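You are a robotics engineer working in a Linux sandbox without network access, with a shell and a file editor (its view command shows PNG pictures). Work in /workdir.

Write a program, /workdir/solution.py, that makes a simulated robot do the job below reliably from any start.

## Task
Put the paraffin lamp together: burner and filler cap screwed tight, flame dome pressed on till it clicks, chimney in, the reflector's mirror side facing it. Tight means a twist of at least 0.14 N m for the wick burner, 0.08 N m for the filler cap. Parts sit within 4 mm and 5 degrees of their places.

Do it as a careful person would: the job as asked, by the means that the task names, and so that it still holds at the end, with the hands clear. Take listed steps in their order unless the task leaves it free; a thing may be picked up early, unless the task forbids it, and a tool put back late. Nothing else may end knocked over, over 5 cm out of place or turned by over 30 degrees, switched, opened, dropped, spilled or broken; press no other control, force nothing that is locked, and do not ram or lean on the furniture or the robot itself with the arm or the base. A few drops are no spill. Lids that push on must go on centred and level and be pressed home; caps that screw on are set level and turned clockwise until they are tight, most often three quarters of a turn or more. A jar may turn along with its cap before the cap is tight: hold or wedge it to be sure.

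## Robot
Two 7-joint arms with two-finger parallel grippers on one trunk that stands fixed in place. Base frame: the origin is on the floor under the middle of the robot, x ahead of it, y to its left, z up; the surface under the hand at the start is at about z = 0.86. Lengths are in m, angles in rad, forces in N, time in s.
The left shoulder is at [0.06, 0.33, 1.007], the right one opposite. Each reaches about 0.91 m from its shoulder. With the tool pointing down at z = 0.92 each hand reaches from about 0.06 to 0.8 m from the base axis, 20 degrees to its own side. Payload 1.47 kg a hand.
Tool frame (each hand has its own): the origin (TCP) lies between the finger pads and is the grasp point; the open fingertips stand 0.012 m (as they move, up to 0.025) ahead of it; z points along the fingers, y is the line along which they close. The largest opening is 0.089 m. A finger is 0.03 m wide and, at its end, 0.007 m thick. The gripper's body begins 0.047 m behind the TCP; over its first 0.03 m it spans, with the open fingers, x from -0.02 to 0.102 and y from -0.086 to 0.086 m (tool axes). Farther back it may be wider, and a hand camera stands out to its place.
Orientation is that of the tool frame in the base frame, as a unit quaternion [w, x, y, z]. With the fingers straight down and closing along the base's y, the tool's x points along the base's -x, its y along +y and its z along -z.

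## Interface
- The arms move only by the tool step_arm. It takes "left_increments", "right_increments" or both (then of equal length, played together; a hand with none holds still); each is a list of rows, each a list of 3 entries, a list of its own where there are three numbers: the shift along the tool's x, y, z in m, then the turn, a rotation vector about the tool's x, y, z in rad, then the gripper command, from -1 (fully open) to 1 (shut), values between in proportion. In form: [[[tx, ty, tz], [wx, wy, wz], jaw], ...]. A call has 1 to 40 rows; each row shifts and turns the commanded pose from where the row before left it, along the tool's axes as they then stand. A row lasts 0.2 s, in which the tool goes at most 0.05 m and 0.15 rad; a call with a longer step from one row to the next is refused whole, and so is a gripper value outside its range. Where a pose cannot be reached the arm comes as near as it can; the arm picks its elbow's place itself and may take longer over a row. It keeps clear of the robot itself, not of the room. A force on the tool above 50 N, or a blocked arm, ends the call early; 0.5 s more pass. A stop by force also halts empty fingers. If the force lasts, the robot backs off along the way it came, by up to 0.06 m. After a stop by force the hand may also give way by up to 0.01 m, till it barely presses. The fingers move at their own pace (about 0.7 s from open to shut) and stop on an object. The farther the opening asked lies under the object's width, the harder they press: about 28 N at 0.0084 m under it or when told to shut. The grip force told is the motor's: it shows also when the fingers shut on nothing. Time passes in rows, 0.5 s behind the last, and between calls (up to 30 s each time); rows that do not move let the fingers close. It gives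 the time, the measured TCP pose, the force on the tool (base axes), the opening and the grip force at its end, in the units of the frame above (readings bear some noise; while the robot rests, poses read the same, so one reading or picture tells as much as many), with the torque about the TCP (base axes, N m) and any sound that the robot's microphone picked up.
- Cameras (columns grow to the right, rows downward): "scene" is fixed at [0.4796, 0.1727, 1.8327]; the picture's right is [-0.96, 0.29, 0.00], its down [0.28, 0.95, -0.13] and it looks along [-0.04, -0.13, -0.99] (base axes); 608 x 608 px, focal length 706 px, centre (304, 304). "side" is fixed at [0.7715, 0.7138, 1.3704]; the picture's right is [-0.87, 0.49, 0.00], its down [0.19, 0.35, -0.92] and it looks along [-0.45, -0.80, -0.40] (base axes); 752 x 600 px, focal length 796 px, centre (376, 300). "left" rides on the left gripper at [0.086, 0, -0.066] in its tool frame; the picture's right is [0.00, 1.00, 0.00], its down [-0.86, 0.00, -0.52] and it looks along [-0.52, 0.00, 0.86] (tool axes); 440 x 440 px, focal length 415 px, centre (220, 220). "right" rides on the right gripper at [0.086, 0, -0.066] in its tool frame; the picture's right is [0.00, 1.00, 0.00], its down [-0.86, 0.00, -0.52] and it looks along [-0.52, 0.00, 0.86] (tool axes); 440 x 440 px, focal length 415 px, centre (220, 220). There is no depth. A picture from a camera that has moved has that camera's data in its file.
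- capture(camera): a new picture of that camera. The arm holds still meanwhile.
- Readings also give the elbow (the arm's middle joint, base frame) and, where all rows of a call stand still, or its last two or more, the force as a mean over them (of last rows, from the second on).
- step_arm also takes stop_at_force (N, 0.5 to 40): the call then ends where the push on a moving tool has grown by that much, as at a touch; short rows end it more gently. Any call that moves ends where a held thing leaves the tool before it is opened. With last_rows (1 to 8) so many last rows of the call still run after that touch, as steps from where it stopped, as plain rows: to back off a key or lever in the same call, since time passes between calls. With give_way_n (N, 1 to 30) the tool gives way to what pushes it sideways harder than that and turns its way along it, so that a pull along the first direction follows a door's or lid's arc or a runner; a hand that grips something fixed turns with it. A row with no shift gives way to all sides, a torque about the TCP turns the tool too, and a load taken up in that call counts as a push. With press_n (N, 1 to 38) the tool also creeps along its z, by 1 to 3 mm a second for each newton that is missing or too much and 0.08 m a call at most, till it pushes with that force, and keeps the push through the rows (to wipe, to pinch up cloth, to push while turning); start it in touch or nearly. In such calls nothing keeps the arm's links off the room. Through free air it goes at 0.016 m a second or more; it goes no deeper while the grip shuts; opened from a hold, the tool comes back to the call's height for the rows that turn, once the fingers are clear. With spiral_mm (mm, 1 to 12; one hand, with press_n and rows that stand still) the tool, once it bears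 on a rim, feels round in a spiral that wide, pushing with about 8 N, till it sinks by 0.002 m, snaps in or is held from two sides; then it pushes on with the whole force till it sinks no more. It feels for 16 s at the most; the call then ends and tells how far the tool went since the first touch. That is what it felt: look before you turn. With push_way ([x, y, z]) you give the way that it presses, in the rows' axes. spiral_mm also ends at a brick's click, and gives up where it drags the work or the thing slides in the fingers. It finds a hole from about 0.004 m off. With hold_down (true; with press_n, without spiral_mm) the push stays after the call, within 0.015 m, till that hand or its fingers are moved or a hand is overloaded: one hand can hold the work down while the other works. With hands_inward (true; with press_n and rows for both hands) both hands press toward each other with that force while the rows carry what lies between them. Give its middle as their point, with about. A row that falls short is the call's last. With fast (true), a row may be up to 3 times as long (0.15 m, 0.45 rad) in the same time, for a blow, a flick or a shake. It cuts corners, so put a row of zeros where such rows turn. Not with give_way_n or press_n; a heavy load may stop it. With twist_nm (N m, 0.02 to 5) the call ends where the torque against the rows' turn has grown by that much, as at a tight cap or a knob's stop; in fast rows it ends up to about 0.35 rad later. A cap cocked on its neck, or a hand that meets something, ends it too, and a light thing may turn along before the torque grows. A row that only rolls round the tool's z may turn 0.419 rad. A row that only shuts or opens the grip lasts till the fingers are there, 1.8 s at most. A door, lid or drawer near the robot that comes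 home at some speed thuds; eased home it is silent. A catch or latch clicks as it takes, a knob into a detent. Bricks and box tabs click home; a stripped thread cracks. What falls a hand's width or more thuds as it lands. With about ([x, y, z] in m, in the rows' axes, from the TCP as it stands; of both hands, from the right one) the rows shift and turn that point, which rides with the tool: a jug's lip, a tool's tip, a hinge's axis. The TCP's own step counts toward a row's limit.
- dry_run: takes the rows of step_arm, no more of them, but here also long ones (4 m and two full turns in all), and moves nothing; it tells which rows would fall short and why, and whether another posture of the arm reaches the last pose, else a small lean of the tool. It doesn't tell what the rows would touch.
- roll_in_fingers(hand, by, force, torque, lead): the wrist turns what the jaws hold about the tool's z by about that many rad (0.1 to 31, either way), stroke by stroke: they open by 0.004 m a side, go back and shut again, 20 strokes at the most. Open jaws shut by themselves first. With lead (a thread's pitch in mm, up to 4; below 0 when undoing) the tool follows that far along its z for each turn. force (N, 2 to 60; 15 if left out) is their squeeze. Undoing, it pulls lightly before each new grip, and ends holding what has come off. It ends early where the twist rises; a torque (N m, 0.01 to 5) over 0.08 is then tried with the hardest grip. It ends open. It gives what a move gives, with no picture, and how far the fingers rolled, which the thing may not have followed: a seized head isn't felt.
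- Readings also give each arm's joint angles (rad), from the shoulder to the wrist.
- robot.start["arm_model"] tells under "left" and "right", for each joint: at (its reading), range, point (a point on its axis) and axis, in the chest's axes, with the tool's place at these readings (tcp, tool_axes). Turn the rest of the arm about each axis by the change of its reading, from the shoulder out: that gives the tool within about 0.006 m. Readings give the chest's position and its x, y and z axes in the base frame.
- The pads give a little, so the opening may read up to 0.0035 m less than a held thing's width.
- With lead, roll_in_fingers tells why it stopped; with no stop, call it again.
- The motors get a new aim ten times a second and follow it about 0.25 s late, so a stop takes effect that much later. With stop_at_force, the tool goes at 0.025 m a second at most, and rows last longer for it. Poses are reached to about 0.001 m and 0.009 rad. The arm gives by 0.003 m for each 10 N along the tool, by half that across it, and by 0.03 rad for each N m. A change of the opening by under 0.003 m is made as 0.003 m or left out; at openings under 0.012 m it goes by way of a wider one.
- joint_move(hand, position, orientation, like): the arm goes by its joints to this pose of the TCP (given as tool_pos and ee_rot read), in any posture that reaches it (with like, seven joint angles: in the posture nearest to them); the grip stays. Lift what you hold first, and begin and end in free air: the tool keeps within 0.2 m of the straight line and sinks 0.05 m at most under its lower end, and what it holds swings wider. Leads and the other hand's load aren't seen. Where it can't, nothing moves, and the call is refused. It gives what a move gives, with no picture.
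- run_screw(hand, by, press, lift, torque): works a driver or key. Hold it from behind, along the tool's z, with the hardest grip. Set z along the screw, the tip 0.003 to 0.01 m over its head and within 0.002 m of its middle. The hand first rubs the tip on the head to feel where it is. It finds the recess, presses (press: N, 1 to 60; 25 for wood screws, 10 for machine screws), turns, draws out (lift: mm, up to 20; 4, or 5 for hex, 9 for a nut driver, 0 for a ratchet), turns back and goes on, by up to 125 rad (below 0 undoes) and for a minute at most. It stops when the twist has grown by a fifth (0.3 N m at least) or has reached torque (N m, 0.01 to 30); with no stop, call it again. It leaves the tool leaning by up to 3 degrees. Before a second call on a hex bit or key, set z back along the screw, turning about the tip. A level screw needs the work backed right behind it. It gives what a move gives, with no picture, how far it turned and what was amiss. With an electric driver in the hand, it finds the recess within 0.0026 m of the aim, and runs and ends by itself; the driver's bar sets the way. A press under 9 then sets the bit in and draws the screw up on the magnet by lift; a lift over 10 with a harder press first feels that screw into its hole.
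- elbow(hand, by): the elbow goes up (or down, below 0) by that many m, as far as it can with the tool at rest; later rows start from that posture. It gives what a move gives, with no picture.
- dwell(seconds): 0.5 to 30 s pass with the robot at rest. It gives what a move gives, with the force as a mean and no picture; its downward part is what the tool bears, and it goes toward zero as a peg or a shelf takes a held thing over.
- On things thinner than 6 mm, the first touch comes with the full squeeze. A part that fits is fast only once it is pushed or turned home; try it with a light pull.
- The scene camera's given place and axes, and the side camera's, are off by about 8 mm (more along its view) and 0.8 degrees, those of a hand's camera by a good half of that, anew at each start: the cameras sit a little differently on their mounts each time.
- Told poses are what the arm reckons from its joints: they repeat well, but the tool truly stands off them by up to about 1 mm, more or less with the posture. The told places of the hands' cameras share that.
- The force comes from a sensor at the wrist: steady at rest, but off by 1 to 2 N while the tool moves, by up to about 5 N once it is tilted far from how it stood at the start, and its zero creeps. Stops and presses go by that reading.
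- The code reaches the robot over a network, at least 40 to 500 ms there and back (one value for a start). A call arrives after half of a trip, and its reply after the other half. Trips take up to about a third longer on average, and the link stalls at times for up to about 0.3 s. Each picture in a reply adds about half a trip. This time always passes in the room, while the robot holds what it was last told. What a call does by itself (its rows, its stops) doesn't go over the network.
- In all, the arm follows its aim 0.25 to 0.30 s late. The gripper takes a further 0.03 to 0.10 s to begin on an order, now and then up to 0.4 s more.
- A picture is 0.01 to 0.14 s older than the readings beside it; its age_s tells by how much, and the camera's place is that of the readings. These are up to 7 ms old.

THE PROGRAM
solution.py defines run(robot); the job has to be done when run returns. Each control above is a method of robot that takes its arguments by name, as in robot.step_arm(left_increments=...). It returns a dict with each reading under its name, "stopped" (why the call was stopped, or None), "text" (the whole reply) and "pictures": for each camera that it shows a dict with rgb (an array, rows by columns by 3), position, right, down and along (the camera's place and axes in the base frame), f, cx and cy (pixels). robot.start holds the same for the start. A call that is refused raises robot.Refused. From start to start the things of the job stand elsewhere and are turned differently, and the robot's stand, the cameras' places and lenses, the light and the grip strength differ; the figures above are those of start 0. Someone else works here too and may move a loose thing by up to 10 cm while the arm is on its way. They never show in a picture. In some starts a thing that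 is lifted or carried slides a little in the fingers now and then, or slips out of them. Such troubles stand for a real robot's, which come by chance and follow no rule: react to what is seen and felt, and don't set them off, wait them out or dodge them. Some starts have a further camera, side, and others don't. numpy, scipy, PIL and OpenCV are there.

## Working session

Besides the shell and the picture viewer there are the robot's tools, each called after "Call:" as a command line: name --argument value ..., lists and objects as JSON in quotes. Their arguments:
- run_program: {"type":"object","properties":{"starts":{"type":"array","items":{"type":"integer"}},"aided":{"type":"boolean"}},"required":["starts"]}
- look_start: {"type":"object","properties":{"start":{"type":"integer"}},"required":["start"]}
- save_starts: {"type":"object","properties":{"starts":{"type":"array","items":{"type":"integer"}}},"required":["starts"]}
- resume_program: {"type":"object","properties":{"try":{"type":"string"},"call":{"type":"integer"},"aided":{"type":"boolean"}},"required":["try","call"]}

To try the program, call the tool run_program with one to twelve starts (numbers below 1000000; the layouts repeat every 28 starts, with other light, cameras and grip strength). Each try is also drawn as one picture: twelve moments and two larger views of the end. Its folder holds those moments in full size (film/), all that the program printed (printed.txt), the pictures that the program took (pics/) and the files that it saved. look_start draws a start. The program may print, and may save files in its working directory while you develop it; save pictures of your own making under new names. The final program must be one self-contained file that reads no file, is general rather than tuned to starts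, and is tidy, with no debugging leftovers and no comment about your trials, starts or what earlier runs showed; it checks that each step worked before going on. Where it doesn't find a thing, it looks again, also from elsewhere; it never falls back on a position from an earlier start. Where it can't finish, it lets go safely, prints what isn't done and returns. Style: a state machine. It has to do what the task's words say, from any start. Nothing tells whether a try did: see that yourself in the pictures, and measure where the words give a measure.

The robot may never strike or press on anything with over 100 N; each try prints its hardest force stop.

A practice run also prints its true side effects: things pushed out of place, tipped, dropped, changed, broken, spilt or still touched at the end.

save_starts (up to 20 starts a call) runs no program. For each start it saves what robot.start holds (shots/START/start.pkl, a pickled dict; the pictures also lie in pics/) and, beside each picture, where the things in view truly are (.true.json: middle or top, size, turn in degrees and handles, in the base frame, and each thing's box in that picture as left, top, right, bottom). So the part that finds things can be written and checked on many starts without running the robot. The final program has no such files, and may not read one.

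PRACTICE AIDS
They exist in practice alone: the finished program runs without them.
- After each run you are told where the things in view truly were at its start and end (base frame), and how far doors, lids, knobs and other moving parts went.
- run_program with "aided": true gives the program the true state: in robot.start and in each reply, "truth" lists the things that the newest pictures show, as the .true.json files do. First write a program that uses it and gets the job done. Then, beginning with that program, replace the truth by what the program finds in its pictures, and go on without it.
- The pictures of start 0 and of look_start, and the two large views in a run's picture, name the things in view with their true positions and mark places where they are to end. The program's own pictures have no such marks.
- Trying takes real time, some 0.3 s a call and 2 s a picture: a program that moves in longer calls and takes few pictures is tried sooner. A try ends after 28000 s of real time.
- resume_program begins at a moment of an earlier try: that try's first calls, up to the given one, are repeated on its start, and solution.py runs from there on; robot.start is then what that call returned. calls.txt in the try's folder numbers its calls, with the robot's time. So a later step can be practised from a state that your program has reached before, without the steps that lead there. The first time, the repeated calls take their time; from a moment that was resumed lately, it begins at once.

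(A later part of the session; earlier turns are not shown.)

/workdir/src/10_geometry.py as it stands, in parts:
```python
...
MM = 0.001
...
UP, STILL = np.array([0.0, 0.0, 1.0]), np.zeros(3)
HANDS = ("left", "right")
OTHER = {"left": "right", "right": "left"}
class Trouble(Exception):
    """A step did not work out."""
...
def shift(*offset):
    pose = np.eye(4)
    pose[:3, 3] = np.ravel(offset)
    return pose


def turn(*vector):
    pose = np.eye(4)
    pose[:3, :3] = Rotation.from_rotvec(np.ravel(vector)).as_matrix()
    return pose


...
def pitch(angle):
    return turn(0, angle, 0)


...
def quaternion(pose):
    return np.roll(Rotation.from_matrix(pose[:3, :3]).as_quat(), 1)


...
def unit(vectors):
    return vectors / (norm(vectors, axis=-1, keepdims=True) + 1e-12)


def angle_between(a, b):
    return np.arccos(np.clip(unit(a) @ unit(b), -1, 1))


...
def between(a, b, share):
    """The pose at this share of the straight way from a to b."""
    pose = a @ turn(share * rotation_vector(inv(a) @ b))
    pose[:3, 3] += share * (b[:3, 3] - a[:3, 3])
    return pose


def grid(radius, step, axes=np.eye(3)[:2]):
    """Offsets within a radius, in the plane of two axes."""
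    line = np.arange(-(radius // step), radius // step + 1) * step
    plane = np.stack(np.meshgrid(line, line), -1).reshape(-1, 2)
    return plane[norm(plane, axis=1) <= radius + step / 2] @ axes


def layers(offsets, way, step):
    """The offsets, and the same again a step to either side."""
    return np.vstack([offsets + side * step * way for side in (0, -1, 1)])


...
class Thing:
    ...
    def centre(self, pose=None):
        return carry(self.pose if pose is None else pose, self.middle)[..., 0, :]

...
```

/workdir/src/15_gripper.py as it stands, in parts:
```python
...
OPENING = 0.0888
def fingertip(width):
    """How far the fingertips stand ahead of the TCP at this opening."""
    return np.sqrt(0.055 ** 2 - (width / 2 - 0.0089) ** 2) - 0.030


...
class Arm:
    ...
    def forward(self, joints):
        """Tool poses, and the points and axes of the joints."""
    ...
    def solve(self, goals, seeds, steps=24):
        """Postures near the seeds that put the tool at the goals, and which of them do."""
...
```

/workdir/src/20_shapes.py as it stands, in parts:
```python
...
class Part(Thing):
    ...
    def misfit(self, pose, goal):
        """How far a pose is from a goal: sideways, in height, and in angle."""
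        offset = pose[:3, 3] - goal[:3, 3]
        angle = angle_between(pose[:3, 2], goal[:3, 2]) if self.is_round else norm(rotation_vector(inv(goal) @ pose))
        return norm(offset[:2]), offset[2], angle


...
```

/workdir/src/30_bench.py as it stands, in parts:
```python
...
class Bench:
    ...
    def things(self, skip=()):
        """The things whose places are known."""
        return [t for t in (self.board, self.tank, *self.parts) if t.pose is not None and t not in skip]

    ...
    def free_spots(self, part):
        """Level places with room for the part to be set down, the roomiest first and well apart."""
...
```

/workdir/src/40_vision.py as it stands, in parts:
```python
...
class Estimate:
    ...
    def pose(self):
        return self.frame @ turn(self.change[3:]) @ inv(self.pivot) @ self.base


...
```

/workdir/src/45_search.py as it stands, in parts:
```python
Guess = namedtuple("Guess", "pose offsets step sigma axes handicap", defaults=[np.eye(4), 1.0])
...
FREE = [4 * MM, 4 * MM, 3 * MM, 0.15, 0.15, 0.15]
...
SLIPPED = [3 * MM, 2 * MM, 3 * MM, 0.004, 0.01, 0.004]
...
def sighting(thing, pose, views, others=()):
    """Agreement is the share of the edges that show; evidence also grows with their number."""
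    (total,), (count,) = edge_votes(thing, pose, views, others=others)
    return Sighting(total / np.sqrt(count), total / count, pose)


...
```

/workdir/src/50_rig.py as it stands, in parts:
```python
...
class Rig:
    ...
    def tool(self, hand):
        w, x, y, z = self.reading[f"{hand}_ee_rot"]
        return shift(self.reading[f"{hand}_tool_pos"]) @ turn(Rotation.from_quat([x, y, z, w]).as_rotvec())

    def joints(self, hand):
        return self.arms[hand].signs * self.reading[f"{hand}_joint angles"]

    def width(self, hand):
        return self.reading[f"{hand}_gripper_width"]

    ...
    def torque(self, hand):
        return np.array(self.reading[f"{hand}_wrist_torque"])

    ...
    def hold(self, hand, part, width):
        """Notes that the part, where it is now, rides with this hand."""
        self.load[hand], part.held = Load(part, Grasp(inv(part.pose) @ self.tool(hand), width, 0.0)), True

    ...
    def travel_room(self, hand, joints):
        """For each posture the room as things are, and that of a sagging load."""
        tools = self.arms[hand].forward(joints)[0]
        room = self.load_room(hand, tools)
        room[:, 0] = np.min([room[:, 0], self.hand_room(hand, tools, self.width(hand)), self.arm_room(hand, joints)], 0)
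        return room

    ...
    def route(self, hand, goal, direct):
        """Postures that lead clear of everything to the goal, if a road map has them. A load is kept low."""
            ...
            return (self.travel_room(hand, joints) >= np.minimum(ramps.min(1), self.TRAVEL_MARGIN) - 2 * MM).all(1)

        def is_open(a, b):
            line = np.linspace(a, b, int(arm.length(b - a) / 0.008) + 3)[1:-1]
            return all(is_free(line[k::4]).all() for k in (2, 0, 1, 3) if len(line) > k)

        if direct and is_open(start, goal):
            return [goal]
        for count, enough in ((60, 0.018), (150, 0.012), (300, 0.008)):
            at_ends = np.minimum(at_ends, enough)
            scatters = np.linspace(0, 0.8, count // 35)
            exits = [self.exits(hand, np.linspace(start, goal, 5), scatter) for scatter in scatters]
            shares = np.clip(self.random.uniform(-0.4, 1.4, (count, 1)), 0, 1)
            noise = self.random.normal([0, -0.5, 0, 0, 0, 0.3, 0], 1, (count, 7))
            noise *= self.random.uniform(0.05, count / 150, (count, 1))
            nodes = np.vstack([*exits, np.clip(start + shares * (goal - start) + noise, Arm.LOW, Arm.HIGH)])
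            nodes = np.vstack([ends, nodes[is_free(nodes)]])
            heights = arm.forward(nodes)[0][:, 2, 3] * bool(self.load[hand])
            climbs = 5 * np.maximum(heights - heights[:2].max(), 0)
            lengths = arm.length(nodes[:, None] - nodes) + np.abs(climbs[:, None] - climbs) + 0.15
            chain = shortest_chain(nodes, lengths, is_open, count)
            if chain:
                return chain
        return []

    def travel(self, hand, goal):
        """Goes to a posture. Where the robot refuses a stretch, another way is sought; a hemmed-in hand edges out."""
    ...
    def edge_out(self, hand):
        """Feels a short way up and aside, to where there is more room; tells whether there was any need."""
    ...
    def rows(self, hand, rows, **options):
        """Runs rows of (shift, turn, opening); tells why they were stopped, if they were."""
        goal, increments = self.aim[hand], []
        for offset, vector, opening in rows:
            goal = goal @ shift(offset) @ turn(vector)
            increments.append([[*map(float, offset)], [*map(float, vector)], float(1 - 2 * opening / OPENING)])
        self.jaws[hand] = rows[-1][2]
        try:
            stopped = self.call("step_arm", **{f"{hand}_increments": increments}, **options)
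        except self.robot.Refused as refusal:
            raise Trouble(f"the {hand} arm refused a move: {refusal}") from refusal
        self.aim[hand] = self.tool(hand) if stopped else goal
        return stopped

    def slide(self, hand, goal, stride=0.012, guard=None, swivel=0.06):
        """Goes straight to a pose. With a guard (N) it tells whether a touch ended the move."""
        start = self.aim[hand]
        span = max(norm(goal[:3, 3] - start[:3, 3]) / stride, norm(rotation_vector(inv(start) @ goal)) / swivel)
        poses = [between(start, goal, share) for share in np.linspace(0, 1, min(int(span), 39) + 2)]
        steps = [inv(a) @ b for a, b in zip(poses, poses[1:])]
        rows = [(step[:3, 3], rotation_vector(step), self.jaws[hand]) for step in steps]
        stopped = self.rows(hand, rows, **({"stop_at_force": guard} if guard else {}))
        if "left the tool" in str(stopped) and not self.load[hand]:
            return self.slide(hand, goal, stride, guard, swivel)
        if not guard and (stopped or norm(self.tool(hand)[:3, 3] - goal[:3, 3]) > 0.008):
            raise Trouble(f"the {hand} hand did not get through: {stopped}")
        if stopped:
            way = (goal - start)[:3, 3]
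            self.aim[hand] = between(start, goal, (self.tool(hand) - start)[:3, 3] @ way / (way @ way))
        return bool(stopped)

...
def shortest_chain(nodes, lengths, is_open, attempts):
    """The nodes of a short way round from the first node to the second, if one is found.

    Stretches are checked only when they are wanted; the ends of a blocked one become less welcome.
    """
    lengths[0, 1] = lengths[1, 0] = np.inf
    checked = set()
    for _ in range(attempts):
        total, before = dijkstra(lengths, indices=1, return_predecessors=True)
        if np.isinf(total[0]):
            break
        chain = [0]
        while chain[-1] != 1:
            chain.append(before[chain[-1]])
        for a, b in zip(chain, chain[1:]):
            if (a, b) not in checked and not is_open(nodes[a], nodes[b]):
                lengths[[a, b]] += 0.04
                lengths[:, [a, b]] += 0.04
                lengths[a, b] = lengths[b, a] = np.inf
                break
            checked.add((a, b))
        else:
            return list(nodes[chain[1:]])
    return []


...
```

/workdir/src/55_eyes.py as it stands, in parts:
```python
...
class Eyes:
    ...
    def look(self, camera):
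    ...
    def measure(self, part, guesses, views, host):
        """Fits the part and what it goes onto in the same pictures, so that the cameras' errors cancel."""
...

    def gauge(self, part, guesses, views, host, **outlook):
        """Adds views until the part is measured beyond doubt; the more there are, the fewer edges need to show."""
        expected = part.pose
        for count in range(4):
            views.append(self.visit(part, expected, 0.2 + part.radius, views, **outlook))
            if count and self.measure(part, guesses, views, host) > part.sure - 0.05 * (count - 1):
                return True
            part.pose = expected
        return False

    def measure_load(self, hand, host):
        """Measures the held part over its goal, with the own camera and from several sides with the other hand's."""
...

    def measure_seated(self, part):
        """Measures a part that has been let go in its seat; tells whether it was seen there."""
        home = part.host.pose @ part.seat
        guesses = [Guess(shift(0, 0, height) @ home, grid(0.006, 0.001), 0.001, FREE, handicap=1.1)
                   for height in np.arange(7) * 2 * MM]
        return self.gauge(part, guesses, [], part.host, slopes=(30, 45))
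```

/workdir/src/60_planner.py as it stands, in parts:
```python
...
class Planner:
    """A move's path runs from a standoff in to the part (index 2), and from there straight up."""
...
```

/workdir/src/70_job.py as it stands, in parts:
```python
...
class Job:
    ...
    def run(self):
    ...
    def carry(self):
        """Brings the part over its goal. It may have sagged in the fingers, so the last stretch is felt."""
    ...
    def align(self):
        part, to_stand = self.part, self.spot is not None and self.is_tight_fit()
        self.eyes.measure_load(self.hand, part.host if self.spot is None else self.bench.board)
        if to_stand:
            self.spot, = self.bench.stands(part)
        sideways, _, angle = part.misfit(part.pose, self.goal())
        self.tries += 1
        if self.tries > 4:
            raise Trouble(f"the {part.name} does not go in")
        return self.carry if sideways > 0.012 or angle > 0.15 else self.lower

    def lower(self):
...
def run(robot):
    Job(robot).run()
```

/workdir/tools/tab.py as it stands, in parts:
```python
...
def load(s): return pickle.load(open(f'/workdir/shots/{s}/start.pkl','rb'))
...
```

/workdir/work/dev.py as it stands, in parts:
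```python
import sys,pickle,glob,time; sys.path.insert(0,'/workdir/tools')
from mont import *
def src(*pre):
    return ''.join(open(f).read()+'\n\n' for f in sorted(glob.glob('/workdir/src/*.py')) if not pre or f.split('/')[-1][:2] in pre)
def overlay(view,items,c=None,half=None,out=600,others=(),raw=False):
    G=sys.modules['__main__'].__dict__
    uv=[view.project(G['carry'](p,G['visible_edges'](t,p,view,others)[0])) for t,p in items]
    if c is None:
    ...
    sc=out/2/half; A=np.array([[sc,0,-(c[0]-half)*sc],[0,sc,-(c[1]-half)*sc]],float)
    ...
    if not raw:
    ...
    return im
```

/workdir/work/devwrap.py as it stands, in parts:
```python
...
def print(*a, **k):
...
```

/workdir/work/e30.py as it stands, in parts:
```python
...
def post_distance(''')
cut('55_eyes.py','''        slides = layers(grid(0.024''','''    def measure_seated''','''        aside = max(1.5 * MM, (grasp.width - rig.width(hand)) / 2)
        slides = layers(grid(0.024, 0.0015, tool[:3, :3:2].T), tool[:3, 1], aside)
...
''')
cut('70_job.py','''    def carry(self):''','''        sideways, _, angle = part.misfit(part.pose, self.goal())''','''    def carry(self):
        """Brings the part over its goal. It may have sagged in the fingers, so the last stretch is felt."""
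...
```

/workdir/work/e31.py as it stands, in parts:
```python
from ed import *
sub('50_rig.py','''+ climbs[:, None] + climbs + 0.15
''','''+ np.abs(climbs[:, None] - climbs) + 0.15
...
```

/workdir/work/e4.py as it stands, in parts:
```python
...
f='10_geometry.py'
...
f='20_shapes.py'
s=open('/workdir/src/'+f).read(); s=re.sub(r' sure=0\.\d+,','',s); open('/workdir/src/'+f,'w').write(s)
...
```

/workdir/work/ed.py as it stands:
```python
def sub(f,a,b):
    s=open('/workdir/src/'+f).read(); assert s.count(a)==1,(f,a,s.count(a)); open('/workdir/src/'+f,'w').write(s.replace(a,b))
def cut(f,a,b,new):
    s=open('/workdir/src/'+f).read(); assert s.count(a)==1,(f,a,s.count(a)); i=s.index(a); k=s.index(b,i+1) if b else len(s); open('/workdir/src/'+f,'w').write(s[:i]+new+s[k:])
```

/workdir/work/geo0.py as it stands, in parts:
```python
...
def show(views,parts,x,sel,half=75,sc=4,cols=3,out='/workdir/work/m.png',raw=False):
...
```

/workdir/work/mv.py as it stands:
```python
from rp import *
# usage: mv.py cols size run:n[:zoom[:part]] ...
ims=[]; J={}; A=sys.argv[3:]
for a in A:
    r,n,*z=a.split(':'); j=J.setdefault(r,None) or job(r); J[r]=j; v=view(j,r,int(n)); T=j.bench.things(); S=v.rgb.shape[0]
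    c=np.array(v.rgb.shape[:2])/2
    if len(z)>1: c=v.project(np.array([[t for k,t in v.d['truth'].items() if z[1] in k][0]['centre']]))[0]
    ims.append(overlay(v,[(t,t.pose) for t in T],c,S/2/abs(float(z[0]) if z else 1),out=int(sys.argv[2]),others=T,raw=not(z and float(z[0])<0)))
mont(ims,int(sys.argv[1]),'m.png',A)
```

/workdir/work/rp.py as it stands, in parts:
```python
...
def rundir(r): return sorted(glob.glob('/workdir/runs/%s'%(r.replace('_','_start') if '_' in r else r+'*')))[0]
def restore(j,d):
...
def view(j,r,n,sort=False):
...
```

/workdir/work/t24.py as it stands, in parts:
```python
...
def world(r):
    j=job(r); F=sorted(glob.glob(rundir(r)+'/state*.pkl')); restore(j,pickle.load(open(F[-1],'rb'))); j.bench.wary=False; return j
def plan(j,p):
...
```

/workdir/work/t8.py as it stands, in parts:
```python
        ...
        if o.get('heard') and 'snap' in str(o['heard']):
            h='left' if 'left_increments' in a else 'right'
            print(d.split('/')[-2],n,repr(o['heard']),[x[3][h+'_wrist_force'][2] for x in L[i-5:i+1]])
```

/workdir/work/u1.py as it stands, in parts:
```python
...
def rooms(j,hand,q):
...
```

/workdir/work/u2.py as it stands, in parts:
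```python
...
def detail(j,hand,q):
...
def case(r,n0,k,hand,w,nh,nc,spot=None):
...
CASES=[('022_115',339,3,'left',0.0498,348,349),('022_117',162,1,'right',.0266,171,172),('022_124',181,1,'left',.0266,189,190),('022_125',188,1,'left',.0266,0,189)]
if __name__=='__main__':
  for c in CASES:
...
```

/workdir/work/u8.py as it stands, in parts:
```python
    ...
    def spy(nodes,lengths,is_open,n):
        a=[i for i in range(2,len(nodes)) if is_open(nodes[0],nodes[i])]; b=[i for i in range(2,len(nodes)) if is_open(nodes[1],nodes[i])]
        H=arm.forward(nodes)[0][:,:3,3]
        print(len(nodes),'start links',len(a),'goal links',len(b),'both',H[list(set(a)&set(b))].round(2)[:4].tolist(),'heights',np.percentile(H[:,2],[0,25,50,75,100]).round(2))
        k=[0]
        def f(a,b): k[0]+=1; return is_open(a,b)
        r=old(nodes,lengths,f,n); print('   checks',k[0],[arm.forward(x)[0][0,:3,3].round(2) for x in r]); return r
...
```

```bash
cd /workdir/work; export OMP_NUM_THREADS=1; cat > u9.py <<'EOF'
from u2 import *
class Fake:
    class Refused(Exception): pass
    def __init__(s,rig): s.rig=rig
    def put(s,h,q,w=None):
        rig=s.rig; arm=rig.arms[h]; T=arm.forward(q)[0][0]
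        return {**rig.reading,h+'_joint angles':arm.signs*q,h+'_tool_pos':T[:3,3],h+'_ee_rot':quaternion(T),'stopped':None,'heard':None}
    def joint_move(s,hand,position,orientation,like): print('    hop',np.round(position,3)); return s.put(hand,s.rig.arms[hand].signs*like)
    def dwell(s,seconds): return s.rig.reading
    def step_arm(s,**a):
        h='left' if 'left_increments' in a else 'right'; T=s.rig.aim[h]
        for o,v,_ in a[h+'_increments']: T=T@shift(o)@turn(v)
        print('    step',T[:3,3].round(3)); return s.put(h,s.rig.arms[h].solve(T[None],s.rig.joints(h)[None])[0][0])
if __name__=='__main__':
    j,hand,goal=case(*CASES[0]); rig=j.rig; rig.robot=Fake(rig); print(rig.tool(hand)[:3,3]); t0=time.time(); rig.travel(hand,goal); print(time.time()-t0)
    for c in CASES[1:3]:
        j,hand,goal=case(*c); rig=j.rig; rig.robot=Fake(rig); j.hand,j.part=hand,rig.load[hand].part; rig.jaws[hand]=0
        try: print(c[0],j.carry().__name__)
        except Trouble as e: print(e)
EOF
python u9.py; cat > u10.py <<'EOF'
from u2 import *
def replay(r,N,k,host=None):
    j=job(r); V=[view(j,r,n) for n in N]; d=V[0].d; restore(j,d); p=j.bench.parts[k]; h=V[0].camera; it=iter(V[1:])
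    j.eyes.look=lambda c:V[0]
    def visit(*a,**k):
        try: return next(it)
        except StopIteration: raise Trouble('no more views')
    j.eyes.visit=visit; old=j.eyes.measure; p0=p.pose
    def m(part,g,views,host):
        t0=time.time(); a=old(part,g,views,host); print('   ',round(a,2),[round(float(sighting(part,part.pose,[v],j.bench.things()).agreement),2) for v in views],((part.centre()-part.centre(p0))*1000).round(1),'%.1f deg'%np.degrees(angle_between(p0[:3,2],part.pose[:3,2])),'%.0f s'%(time.time()-t0)); return a
    j.eyes.measure=m; print(r,N)
    try: j.eyes.measure_load(h,j.bench.board if host else p.host)
    except Trouble as e: print('   ',e)
if __name__=='__main__':
    replay('022_116',[428,432,436,441,445],4); replay('022_116',[451,456,460,464,468],4,1); replay('022_116',[473,478,482,486,490],4,1); replay('022_116',[511,516,519,523,527],4,1)
    replay('022_122',[378,382,386,391,394],3); replay('022_122',[415,418,421],3,1)
EOF
python u10.py
```

```text
[ 0.7266 -0.021   0.9492]
    step [ 0.7   -0.008  0.976]
    step [0.673 0.006 1.003]
022_116 [428, 432, 436, 441, 445]
    0.39 [0.65, 0.23, 0.03] [ -3.7 -13.1 -31.2] 31.6 deg 7 s
    0.38 [0.34, 0.17, 0.5, 0.38] [  0.5  12.9 -42.2] 8.9 deg 9 s
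    0.48 [0.41, 0.35, 0.55, 0.44, 0.5] [  1.5  11.  -40.7] 12.6 deg 11 s
022_116 [451, 456, 460, 464, 468]
    0.29 [0.39, 0.09, 0.35] [  0.5  -1.4 -13.2] 32.9 deg 6 s
    0.25 [0.43, 0.09, 0.36, 0.01] [  0.3  -0.8 -13. ] 33.1 deg 8 s
    0.32 [0.51, 0.34, 0.09, 0.21, 0.32] [ -2.5  13.5 -34.7] 32.8 deg 11 s
    the reflector is not to be made out in the fingers
022_116 [473, 478, 482, 486, 490]
    0.37 [0.52, 0.39, 0.21] [ -2.6 -14.8 -35. ] 32.4 deg 6 s
    0.28 [0.2, 0.53, 0.15, 0.13] [ -3.2  -0.7 -38.5] 0.6 deg 8 s
    0.21 [0.32, 0.36, 0.16, 0.04, -0.05] [ -2.7 -15.2 -34.2] 31.7 deg 9 s
    the reflector is not to be made out in the fingers
022_116 [511, 516, 519, 523, 527]
    0.43 [0.71, 0.24, 0.2] [  1.6  10.7 -46.5] 27.9 deg 6 s
    0.29 [0.57, 0.21, 0.18, 0.13] [ -1.3 -10.4 -43.4] 19.8 deg 8 s
    0.25 [0.47, 0.23, 0.19, 0.09, 0.24] [ -2.  -14.6 -37.2] 31.7 deg 10 s
    the reflector is not to be made out in the fingers
022_122 [378, 382, 386, 391, 394]
    0.38 [0.3, 0.53, 0.34] [ 15.5   6.8 -31.7] 13.4 deg 9 s
022_122 [415, 418, 421]
    0.47 [0.47, 0.46, 0.45] [  8.2  15.8 -23.5] 15.0 deg 7 sTraceback (most recent call last):
  File "/workdir/work/u9.py", line 15, in <module>
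    j,hand,goal=case(*CASES[0]); rig=j.rig; rig.robot=Fake(rig); print(rig.tool(hand)[:3,3]); t0=time.time(); rig.travel(hand,goal); print(time.time()-t0)
                                                                                                              ~~~~~~~~~~^^^^^^^^^^^
  File "<string>", line 1213, in travel
rp.Blocked: there is no way for the left arm
```

```bash
cd /workdir/work; export OMP_NUM_THREADS=1; python mv.py 4 440 022_116:428:1.3 022_116:432 022_116:436 022_116:441 022_116:445 022_116:456 022_116:460 022_116:464 022_116:468 022_116:478 022_116:482 022_116:486
```

```text
(no output)
```

View /workdir/work/m.png

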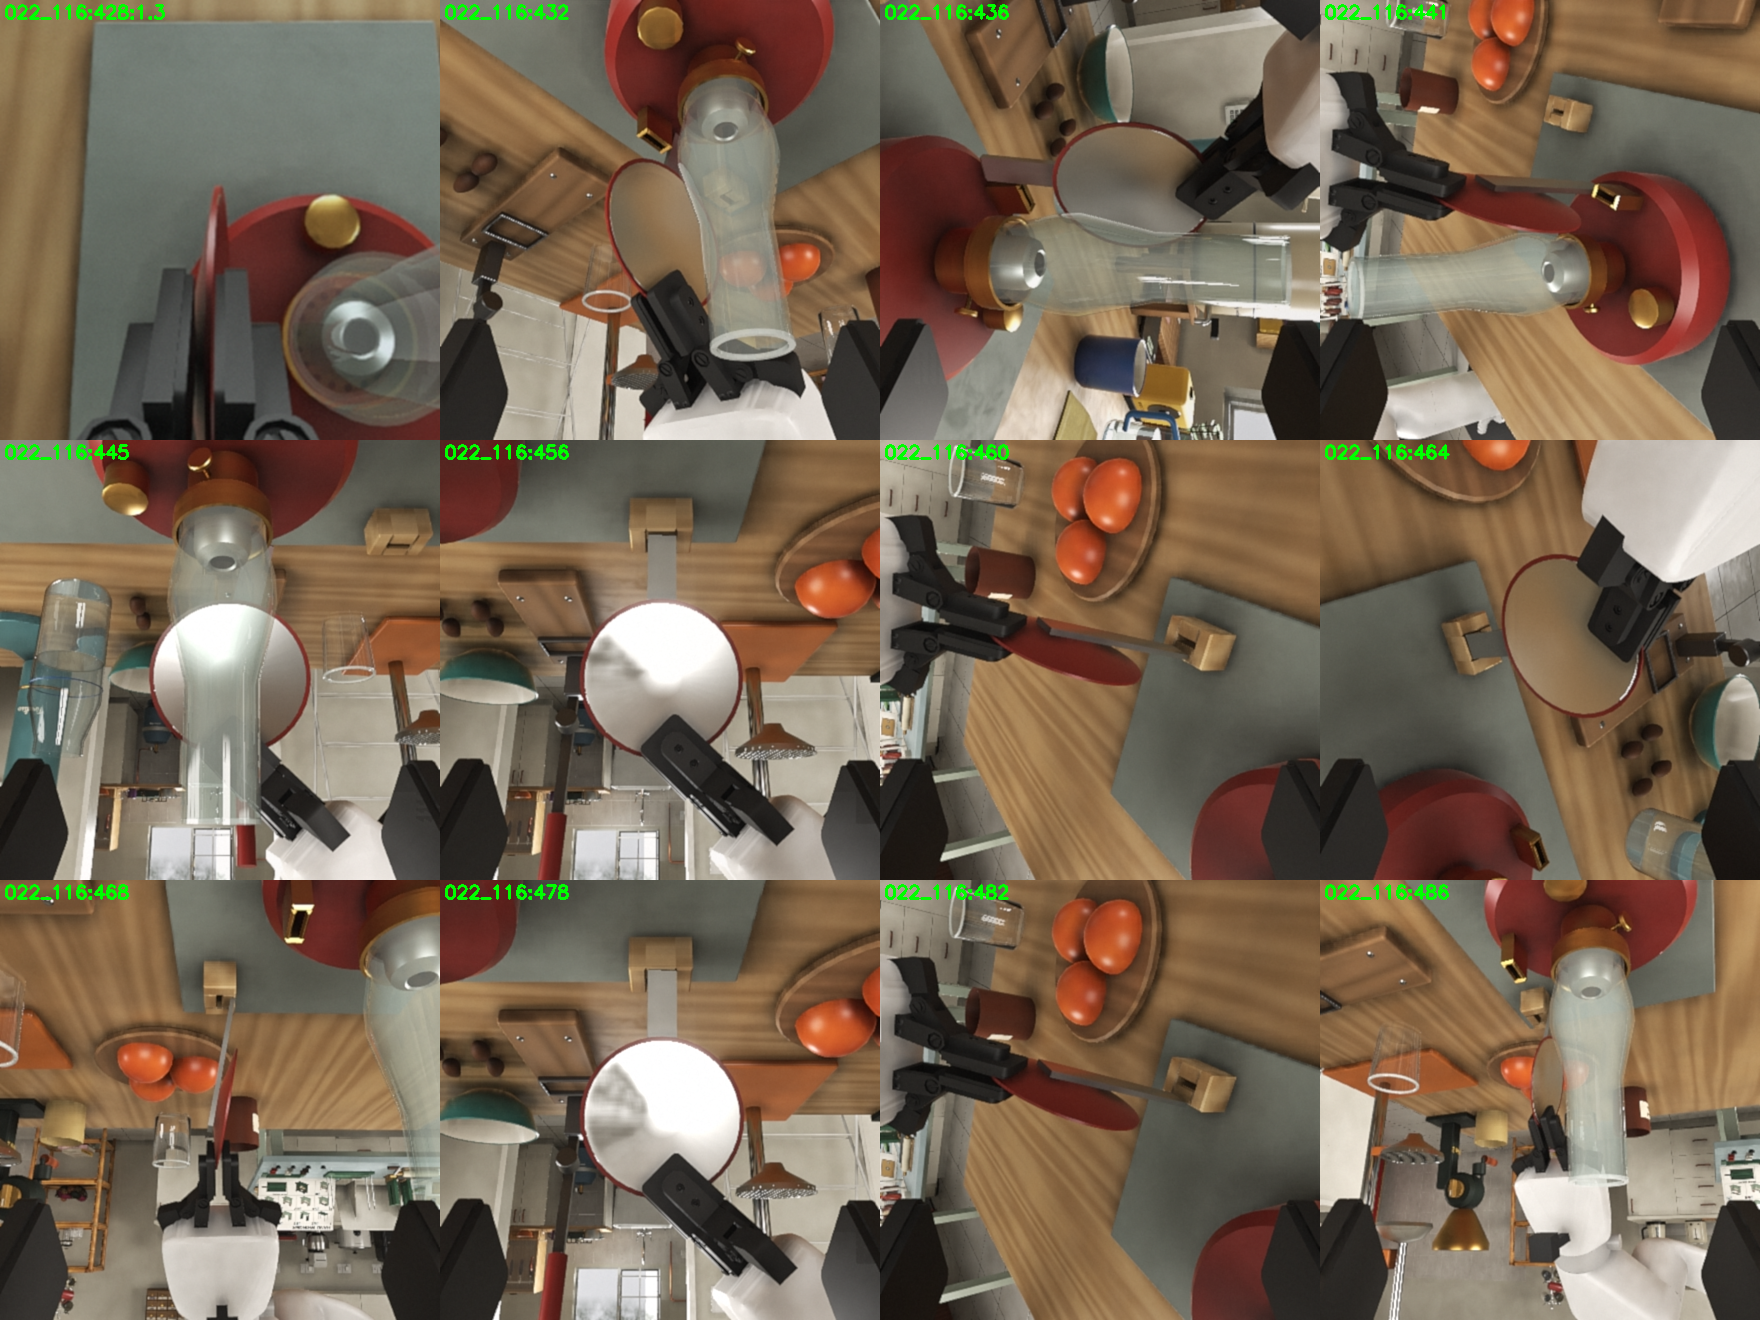

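```bash
cd /workdir/work; export OMP_NUM_THREADS=1; cat > e32.py <<'EOF'
from ed import *
cut('55_eyes.py','''    def gauge(self''','''    def measure_seated''','''    def gauge(self, part, guesses, views, host, wilder=(), **outlook):
        """Adds views until the part is measured beyond doubt; the more there are, the fewer edges need to show.

        The wilder guesses join in once the others have failed.
        """
        expected = part.pose
        for count in range(4):
            views.append(self.visit(part, expected, 0.2 + part.radius, views, **outlook))
            tried = [*guesses, *wilder] if count > 1 else guesses
            if count and self.measure(part, tried, views, host) > part.sure - 0.05 * (count - 1):
                return True
            part.pose = expected
        return False

    def measure_load(self, hand, host):
        """Measures the held part over its goal, with the own camera and from several sides with the other hand's.

        It may have slid and swung between the pads; one that has sagged to their edge may hang askew as well.
        """
        rig, views = self.rig, [self.look(hand)]
        (part, grasp), tool = rig.load[hand], rig.tool(hand)
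        pinch = tool @ shift(0, 0, fingertip(grasp.width) - 0.008)
        crosswise = unit(np.cross((inv(pinch) @ part.pose)[:3, 2], [0, 1, 0]))

        def slipped(swings, skews, sag, step, aside, sigma, handicap):
            slides = layers(grid(0.024, step, tool[:3, :3:2].T), tool[:3, 1], aside)
            return [Guess(pinch @ pitch(angle) @ turn(skew * crosswise) @ inv(pinch) @ part.pose @ shift(-sag * UP),
                          slides, step, sigma, tool, handicap + abs(angle) * (0.03 / part.radius) ** 2)
                    for angle in np.radians(swings) for skew in np.radians(skews)]

        guesses = slipped(range(-32, 33, 4), [0], 0.0, 1.5 * MM, 1.5 * MM, SLIPPED, 1.05)
        wilder = slipped(range(-24, 25, 4), range(-8, 9, 4), 0.85 * part.sag, 2 * MM, 3 * MM, FREE, 1.2)
        if not self.gauge(part, guesses, views, host, wilder, hands=[OTHER[hand]], slopes=(20, 35, 50), lower=part.sag):
            raise Trouble(f"the {part.name} is not to be made out in the fingers")
        rig.hold(hand, part, rig.width(hand))

''')
EOF
python e32.py; python u10.py & cat > u11.py <<'EOF'
from u9 import *
j,hand,goal=case(*CASES[0]); rig=j.rig; rig.robot=Fake(rig)
for k in range(3):
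    rig.edge_out(hand); q=rig.joints(hand); print(rig.travel_room(hand,np.array([q,goal])),detail(j,hand,q),len(rig.route(hand,goal,False)))
L=np.linspace(q,goal,25); print(rooms(j,hand,L).T.round(0))
EOF
python u11.py > o11.txt; wait; cat o11.txt
```

```text
022_116 [428, 432, 436, 441, 445]
    0.27 [0.53, 0.07, 0.04] [ -0.4  21.  -22.9] 20.3 deg 6 s
    0.49 [0.47, 0.39, 0.55, 0.46] [  0.9  11.2 -40.7] 13.3 deg 11 s
022_116 [451, 456, 460, 464, 468]
    0.3 [0.73, 0.07, 0.09] [  0.3  11.3 -18.5] 7.6 deg 5 s
    0.61 [0.65, 0.64, 0.53, 0.59] [ -4.2  -0.5 -39.9] 10.0 deg 10 s
022_116 [473, 478, 482, 486, 490]
    0.37 [0.62, 0.12, 0.17] [-1.4 10.4  7.1] 23.2 deg 5 s
    0.56 [0.56, 0.69, 0.52, 0.24] [ -6.7  -0.4 -38.3] 12.0 deg 9 s
022_116 [511, 516, 519, 523, 527]
    0.36 [0.75, 0.09, -0.01] [ -0.9  13.4 -12.1] 15.9 deg 4 s
    0.57 [0.41, 0.56, 0.55, 0.58] [ -4.   -1.  -39.6] 9.0 deg 9 s
022_122 [378, 382, 386, 391, 394]
    0.26 [0.34, 0.28, 0.1] [ 12.6   8.8 -27.3] 12.6 deg 7 s
    0.37 [0.18, 0.48, 0.38, 0.46] [ 16.8   5.3 -32.9] 13.3 deg 14 s
022_122 [415, 418, 421]
    0.4 [0.32, 0.46, 0.45] [  7.4  16.5 -23.4] 14.9 deg 6 s
    step [ 0.7   -0.008  0.976]
[[ 0.0163 -0.007 ]
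 [ 0.0458  0.018 ]] (['clutter 16.3 @[116. -18. 123.]'], 'arm 92') 0
    step [0.673 0.006 1.003]
[[0.04   0.033 ]
 [0.0458 0.018 ]] ([], 'arm 96') 0
[[0.04   0.033 ]
 [0.0458 0.018 ]] ([], 'arm 96') 0
[[ 47.  47.  39.  31.  23.  21.  27.  25.  22.  23.  21.  19.  17.  24.  31.  33.  34.  42.  45.  47.  45.  46.  45.  45.  46.]
 [ 40.  39.  45.  36.  28.  20.  18.  20.   2.  -3.  -4.  -4.  -4.   0.   8.  12.  24.  34.  39.  40.  42.  43.  44.  45.  46.]
 [ 33.  45.  47.  37.  29.  22.  19.  17.  17.  13.   3.   2.   7.  15.  17.  15.  14.  12.  13.  14.  14.  15.  16.  17.  18.]
 [ 96.  99. 102. 100. 106. 101.  97. 101.  97.  94.  92.  92.  94.  87.  91.  95.  98. 102.  98. 102. 107. 112.  98. 103. 109.]]
```

```bash
cd /workdir/work; export OMP_NUM_THREADS=1; cat > u11.py <<'EOF'
from u9 import *
import rp
j,hand,goal=case(*CASES[0]); rig=j.rig; rig.robot=Fake(rig); arm=rig.arms[hand]
rig.edge_out(hand); rig.edge_out(hand)
old=rp.shortest_chain
def spy(nodes,lengths,is_open,n):
    a=[i for i in range(2,len(nodes)) if is_open(nodes[0],nodes[i])]; b=[i for i in range(2,len(nodes)) if is_open(nodes[1],nodes[i])]
    H=arm.forward(nodes)[0][:,:3,3]
    print(len(nodes),'start links',len(a),'goal links',len(b),'both',H[list(set(a)&set(b))].round(2)[:4].tolist(),'heights',np.percentile(H[:,2],[0,25,50,75,100]).round(2))
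    return []
rp.shortest_chain=spy; rig.route(hand,goal,True)
for q in (rig.joints(hand),goal):
    G=np.array([shift(UP*s)@arm.forward(q)[0][0] for s in np.arange(0,0.21,0.015)]); Q,ok=arm.solve(G,np.tile(q,(len(G),1))); print(rooms(j,hand,Q).T.round(0),ok)
EOF
python u11.py
```

```text
    step [ 0.7   -0.008  0.976]
    step [0.673 0.006 1.003]
62 start links 29 goal links 35 both [[0.56, 0.15, 1.23], [0.51, 0.22, 1.21], [0.58, 0.09, 1.22], [0.54, 0.17, 1.18]] heights [0.95 1.03 1.09 1.17 1.41]
198 start links 75 goal links 111 both [[0.5, 0.13, 1.21], [0.32, 0.42, 1.65], [0.37, 0.2, 1.39], [0.58, 0.18, 1.18]] heights [0.95 1.04 1.1  1.25 1.81]
356 start links 144 goal links 186 both [[0.38, 0.04, 1.16], [0.17, 0.29, 1.43], [0.51, 0.34, 1.61], [-0.19, 0.55, 1.72]] heights [0.94 1.05 1.12 1.22 1.83]
[[ 47.  46.  45.  46.  45.  48.  46.  46.  45.  45.  48.  50.  50.  56.]
 [ 40.  45.  37.  33.  28.  29.  28.  28.  28.  29.  30.  39.  45.  57.]
 [ 33.  44.  54.  55.  57.  52.  47.  43.  44.  43.  43.  43.  44.  49.]
 [ 96. 105. 114. 124.  96.  93.  77.  91.  97. 111. 126. 141. 155. 155.]] [ True  True  True  True  True  True  True  True  True  True  True  True  True  True]
[[ 46.  45.  45.  46.  45.  45.  45.  45.  48.  47.  52.  64.  77.  89.]
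 [ 46.  50.  50.  50.  51.  51.  50.  54.  61.  69.  78.  87.  96. 105.]
 [ 18.  33.  48.  63.  66.  65.  66.  65.  67.  65.  70.  77.  85.  94.]
 [109. 120.  71.  82.  94.  94. 107. 105.  99. 112. 105. 118. 132. 145.]] [ True  True  True  True  True  True  True  True  True  True  True  True  True  True]
```

```bash
cd /workdir/work; export OMP_NUM_THREADS=1; cat > e33.py <<'EOF'
from ed import *
sub('50_rig.py','''        for count, enough in ((60, 0.018), (150, 0.012), (300, 0.008)):
''','''        for count, enough, dread in ((60, 0.018, 5), (150, 0.012, 3), (300, 0.008, 0.5)):
''')
sub('50_rig.py','climbs = 5 * np.maximum','climbs = dread * np.maximum')
sub('50_rig.py','''                lengths[[a, b]] += 0.04
                lengths[:, [a, b]] += 0.04
''','''                lengths[[a, b]] += 0.2
                lengths[:, [a, b]] += 0.2
''')
sub('50_rig.py','is_open, count)','is_open, 2 * count)')
EOF
python e33.py; cat > u12.py <<'EOF'
from u9 import *
for c in CASES:
    j,hand,goal=case(*c); rig=j.rig; rig.robot=Fake(rig); arm=rig.arms[hand]
    if c is CASES[0]: rig.edge_out(hand); rig.edge_out(hand)
    for t in range(5):
        t0=time.time(); R_=rig.route(hand,goal,True); print(c[0],[round(float(arm.forward(x)[0][0,2,3]),2) for x in R_],'%.1f s'%(time.time()-t0))
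EOF
python u12.py & python u9.py > o9.txt 2>&1; wait; cat o9.txt
```

```text
    step [ 0.7   -0.008  0.976]
    step [0.673 0.006 1.003]
022_115 [1.18, 0.95] 1.0 s
022_115 [1.16, 0.95] 1.2 s
022_115 [1.18, 0.95] 1.2 s
022_115 [1.18, 0.95] 1.2 s
022_115 [1.18, 0.95] 1.0 s
022_117 [1.08, 1.04, 0.93] 0.6 s
022_117 [1.02, 1.0, 0.93] 0.5 s
022_117 [1.1, 1.1, 0.93] 0.8 s
022_117 [1.1, 1.1, 0.93] 0.7 s
022_117 [1.1, 1.1, 0.93] 0.9 s
022_124 [1.04, 1.04, 1.01] 0.5 s
022_124 [1.14, 1.01] 0.6 s
022_124 [1.06, 1.06, 1.01] 0.6 s
022_124 [1.04, 1.03, 1.01] 0.4 s
022_124 [1.02, 0.99, 1.01] 0.5 s
022_125 [1.26, 0.96] 0.1 s
022_125 [1.2, 0.96] 0.1 s
022_125 [1.22, 0.96] 0.1 s
022_125 [1.23, 0.96] 0.1 s
022_125 [1.25, 0.96] 0.2 s
[ 0.7266 -0.021   0.9492]
    step [ 0.7   -0.008  0.976]
    hop [0.586 0.016 1.273]
    hop [0.545 0.213 1.227]
    hop [0.44  0.315 0.949]
9.181741714477539
the filler cap cannot be set down as it is held
    hop [0.506 0.124 1.036]
    hop [0.497 0.016 1.042]
    hop [0.497 0.016 1.017]
    step [0.497 0.016 1.009]
022_124 align
```

```bash
cd /workdir/work; export OMP_NUM_THREADS=1; cat > e34.py <<'EOF'
from ed import *
sub('70_job.py','''        sideways, _, angle = part.misfit(part.pose, self.goal())
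''','''        sideways, height, angle = part.misfit(part.pose, self.goal())
''')
sub('70_job.py','''        return self.carry if sideways > 0.012 or angle > 0.15 else self.lower
''','''        return self.carry if max(sideways, Planner.RISE - height) > 0.012 or angle > 0.15 else self.lower
''')
sub('50_rig.py','''@ way / (way @ way))''','''@ way / (way @ way + 1e-9))''')
EOF
python e34.py; cat > fz.py <<'EOF'
from u9 import *
import traceback
seed=int(sys.argv[1]); rng=np.random.default_rng(seed)
class Fuzz(Fake):
    def __init__(s,j): s.rig=j.rig; s.j=j
    def slip(s,o,h):
        if s.rig.load[h]:
            u=rng.random()
            if u<0.015: o[h+'_gripper_width']=0.0
            elif u<0.03: o[h+'_gripper_width']*=0.6
        return o
    def joint_move(s,hand,position,orientation,like):
        if rng.random()<0.05: raise s.Refused('no')
        o=s.put(hand,s.rig.arms[hand].signs*like)
        if rng.random()<0.02: o['stopped']='blocked'
        return s.slip(o,hand)
    def dwell(s,seconds): return {**s.rig.reading,'stopped':None}
    def step_arm(s,**a):
        h='left' if 'left_increments' in a else 'right'; T=T0=s.rig.aim[h]; rows=a[h+'_increments']; assert 1<=len(rows)<=40
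        for o,v,jaw in rows:
            assert np.isfinite([*o,*v,jaw]).all() and -1<=jaw<=1
            if norm(o)>0.05 or norm(v)>0.419: print('   LONG ROW',norm(o),norm(v)); raise s.Refused('long')
            T=T@shift(o)@turn(v)
        stop='stop_at_force' in a and rng.random()<0.3
        if stop: T=between(T0,T,rng.random()**0.3)
        elif 'stop_at_force' in a and s.state=='lower' and rng.random()<0.8: T=shift(0,0,0.006)@T; stop=True
        o=s.put(h,s.rig.arms[h].solve(T[None],s.rig.joints(h)[None])[0][0]); o['stopped']='touch' if stop else None
        w=(1-jaw)/2*OPENING
        if w<1e-6: w=s.rig.width(h) if s.rig.load[h] else s.j.plan.grasp.width*(rng.random()>0.1) if s.rig.width(h)>s.j.plan.grasp.width else s.rig.width(h)
        o[h+'_gripper_width']=w; o[h+'_wrist_torque']=[0,0,0.4*(jaw>0.999)*rng.random()]; o['heard']='click' if rng.random()<0.1 else None
        return s.slip(o,h)
def maybe(p,msg,E=Trouble):
    if rng.random()<p: raise E(msg)
while True:
    r='022_%d'%rng.integers(115,127); j=job(r); f=sorted(glob.glob(rundir(r)+'/state*.pkl'))[0]; restore(j,pickle.load(open(f,'rb'))); rig=j.rig; rig.robot=F=Fuzz(j); b=j.bench; e=j.eyes
    homes={p:p.pose for p in b.parts}
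    def survey(wanted):
        maybe(0.03,'tank')
        for p in wanted:
            if p.lost: p.pose,p.lost,p.mounted=(p.pose if rng.random()<0.7 else None),False,False
            if p.pose is None and rng.random()<0.9: p.pose=homes[p] if rng.random()<0.5 else shift(b.free_spots(p)[0])@p.steady[rng.integers(len(p.steady))]
    def measure_load(h,host):
        maybe(0.15,'not made out'); p=rig.load[h].part
        if rng.random()<0.2: p.pose=p.pose@shift(0,0,-rng.random()*p.sag/2)@turn(rng.normal(0,0.05,3))
        rig.hold(h,p,rig.width(h))
    e.survey=survey; e.search=lambda p:False; e.confirm=lambda p,h:None if rng.random()<0.1 else STILL; e.measure_load=measure_load
    e.measure_seated=lambda p:(setattr(p,'pose',p.host.pose@p.seat),rng.random()>0.2)[1]; e.look=lambda c:None; e.follow=lambda t,v:t.pose; e.visit=lambda *a,**k:maybe(0.3,'view',Blocked)
    j.calibrate=j.survey; trace=[]
    for name in 'survey choose pick hold_aside carry align lower release fasten screw press check recover set_down let_go finish'.split():
        def g(f=getattr(j,name),name=name): F.state=name; trace.append(name); return f()
        setattr(j,name,g)
    t0=time.time(); print('==',r,flush=True)
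    try: j.run()
    except Exception: print(trace[-8:]); print(traceback.format_exc())
    print('END',len(trace),'states',[h for h in HANDS if rig.load[h]],'%.0f s'%(time.time()-t0),flush=True)
EOF
(timeout 3000 python fz.py 1 > fz1.txt 2>&1 &) ; cat t24.py | head -30; timeout 560 python t24.py 2>&1 | tail -20; tail -30 fz1.txt
```

```text
from t17 import *
def setq(rig,h,q,w):
    T=rig.arms[h].forward(q)[0][0]; r=dict(rig.reading); r[h+'_joint angles']=rig.arms[h].signs*q; r[h+'_tool_pos']=T[:3,3]; r[h+'_ee_rot']=np.roll(Rotation.from_matrix(T[:3,:3]).as_quat(),1); r[h+'_gripper_width']=w; rig.reading=r
def world(r):
    j=job(r); F=sorted(glob.glob(rundir(r)+'/state*.pkl')); restore(j,pickle.load(open(F[-1],'rb'))); j.bench.wary=False; return j
def plan(j,p):
    for trust in (1,.9,.5,.4):
        j.bench.clutter.rebuild(j.bench.things(),trust); P=j.planner.plan(p)
        if P: return P,trust
    return None,0
if __name__=='__main__':
  rng=np.random.default_rng(int(sys.argv[1]))
  for r in sys.argv[2:]:
    j=world(r); b=j.bench; rig=j.rig; p=b.parts[-1]; p.mounted=p.done=False
    for k in range(6):
        rig.load={h:None for h in HANDS}; p.held=False
        for h in HANDS: setq(rig,h,rig.PARKED[h],0.088)
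        while True:
            pl=b.tank.pose[:3,3]+[0.07,0.07,0]+rng.normal(0,[0.08,0.09,0]); pl[2]=b.support(pl[None])[0]; p.pose=shift(pl)@p.rests[rng.integers(48)]
            b.clutter.rebuild(b.things([p]),.4)
            if b.distance(carry(p.pose,p.skin),[p]).min()>-0.001: break
        t0=time.time(); P,trust=plan(j,p); s='%s %s %s'%(r,(p.centre()-b.tank.pose[:3,3]).round(2),'up' if p.pose[2,0]<0 else 'dn')
        if not P: print(s,'NO PLAN',{h:len(j.planner.picks(h,p)) for h in HANDS}); continue
        s+=' t%.1f %s c%.1f g%s spot %s %.0fs'%(trust,P.hand[0],P.cost,(P.grasp.pose[[0,2],3]*1000).round(0),None if P.spot is None else (P.spot[:3,3].round(2),P.spot[2,2].round(1).item()),time.time()-t0)
        if P.spot is not None and P.spot[2,3]>0.99:
            setq(rig,P.hand,P.pick.joints[2],P.grasp.width); rig.hold(P.hand,p,P.grasp.width); m=j.planner.put(P.hand,P.spot); setq(rig,P.hand,m.joints[-1],P.grasp.width); p.pose=rig.tool(P.hand)@inv(P.grasp.pose)
            Q,trust=plan(j,p); s+=' -> '+('NONE' if not Q else '%s c%.1f w%.0f %s'%(Q.hand[0],Q.cost,Q.grasp.width*1000,None if Q.spot is None else Q.spot[:3,3].round(2)))
        print(s,flush=True)
Traceback (most recent call last):
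  File "/workdir/work/t24.py", line 12, in <module>
    rng=np.random.default_rng(int(sys.argv[1]))
                                  ~~~~~~~~^^^
IndexError: list index out of range
```

```bash
cd /workdir/work; export OMP_NUM_THREADS=1; timeout 560 python t24.py 1 022_119 022_121 2>&1 | tail -20; tail -30 fz1.txt
```

```text
022_119 [ 0.13 -0.08  0.01] dn t1.0 r c8.0 g[22. 32.] spot (array([0.38, 0.  , 1.  ]), 0.6) 6s -> l c3.2 w7 None
022_119 [-0.02  0.2   0.01] dn t1.0 l c6.0 g[17. 35.] spot (array([0.38, 0.  , 1.  ]), 0.6) 3s -> r c2.8 w14 None
022_119 [0.14 0.02 0.01] dn t1.0 r c8.3 g[22. 23.] spot (array([0.38, 0.  , 1.  ]), 0.6) 5s -> l c1.3 w14 None
022_119 [-0.    0.33 -0.01] up t1.0 l c9.3 g[-25.  35.] spot (array([0.38, 0.  , 1.  ]), 0.6) 3s -> r c3.4 w14 None
022_119 [-0.15  0.07 -0.01] up t1.0 r c9.3 g[-25.  35.] spot (array([0.38, 0.  , 1.  ]), 0.6) 4s -> l c2.2 w14 None
022_119 [ 0.22 -0.02 -0.01] up NO PLAN {'left': 0, 'right': 0}
022_121 [0.13 0.04 0.01] up t1.0 r c14.9 g[-25.  -3.] spot (array([0.38, 0.15, 1.  ]), 0.6) 3s -> l c1.5 w14 None
022_121 [-0.01  0.07  0.06] up NO PLAN {'left': 0, 'right': 0}
022_121 [-0.13  0.35 -0.01] dn t1.0 l c6.2 g[17. 35.] spot (array([ 0.38, -0.15,  1.  ]), 0.6) 10s -> r c1.4 w14 None
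022_121 [0.14 0.07 0.01] up t1.0 l c9.3 g[-25.  35.] spot (array([ 0.38, -0.15,  1.  ]), 0.6) 5s -> r c3.4 w7 None
022_121 [-0.    0.16  0.01] dn t1.0 l c5.9 g[17. 35.] spot (array([0.38, 0.  , 1.  ]), 0.6) 3s -> r c1.4 w14 None
022_121 [-0.06  0.2   0.01] up t1.0 r c6.3 g[-17.  20.] spot (array([ 0.38, -0.15,  1.  ]), 0.6) 10s -> l c2.0 w14 None
== 022_120
```

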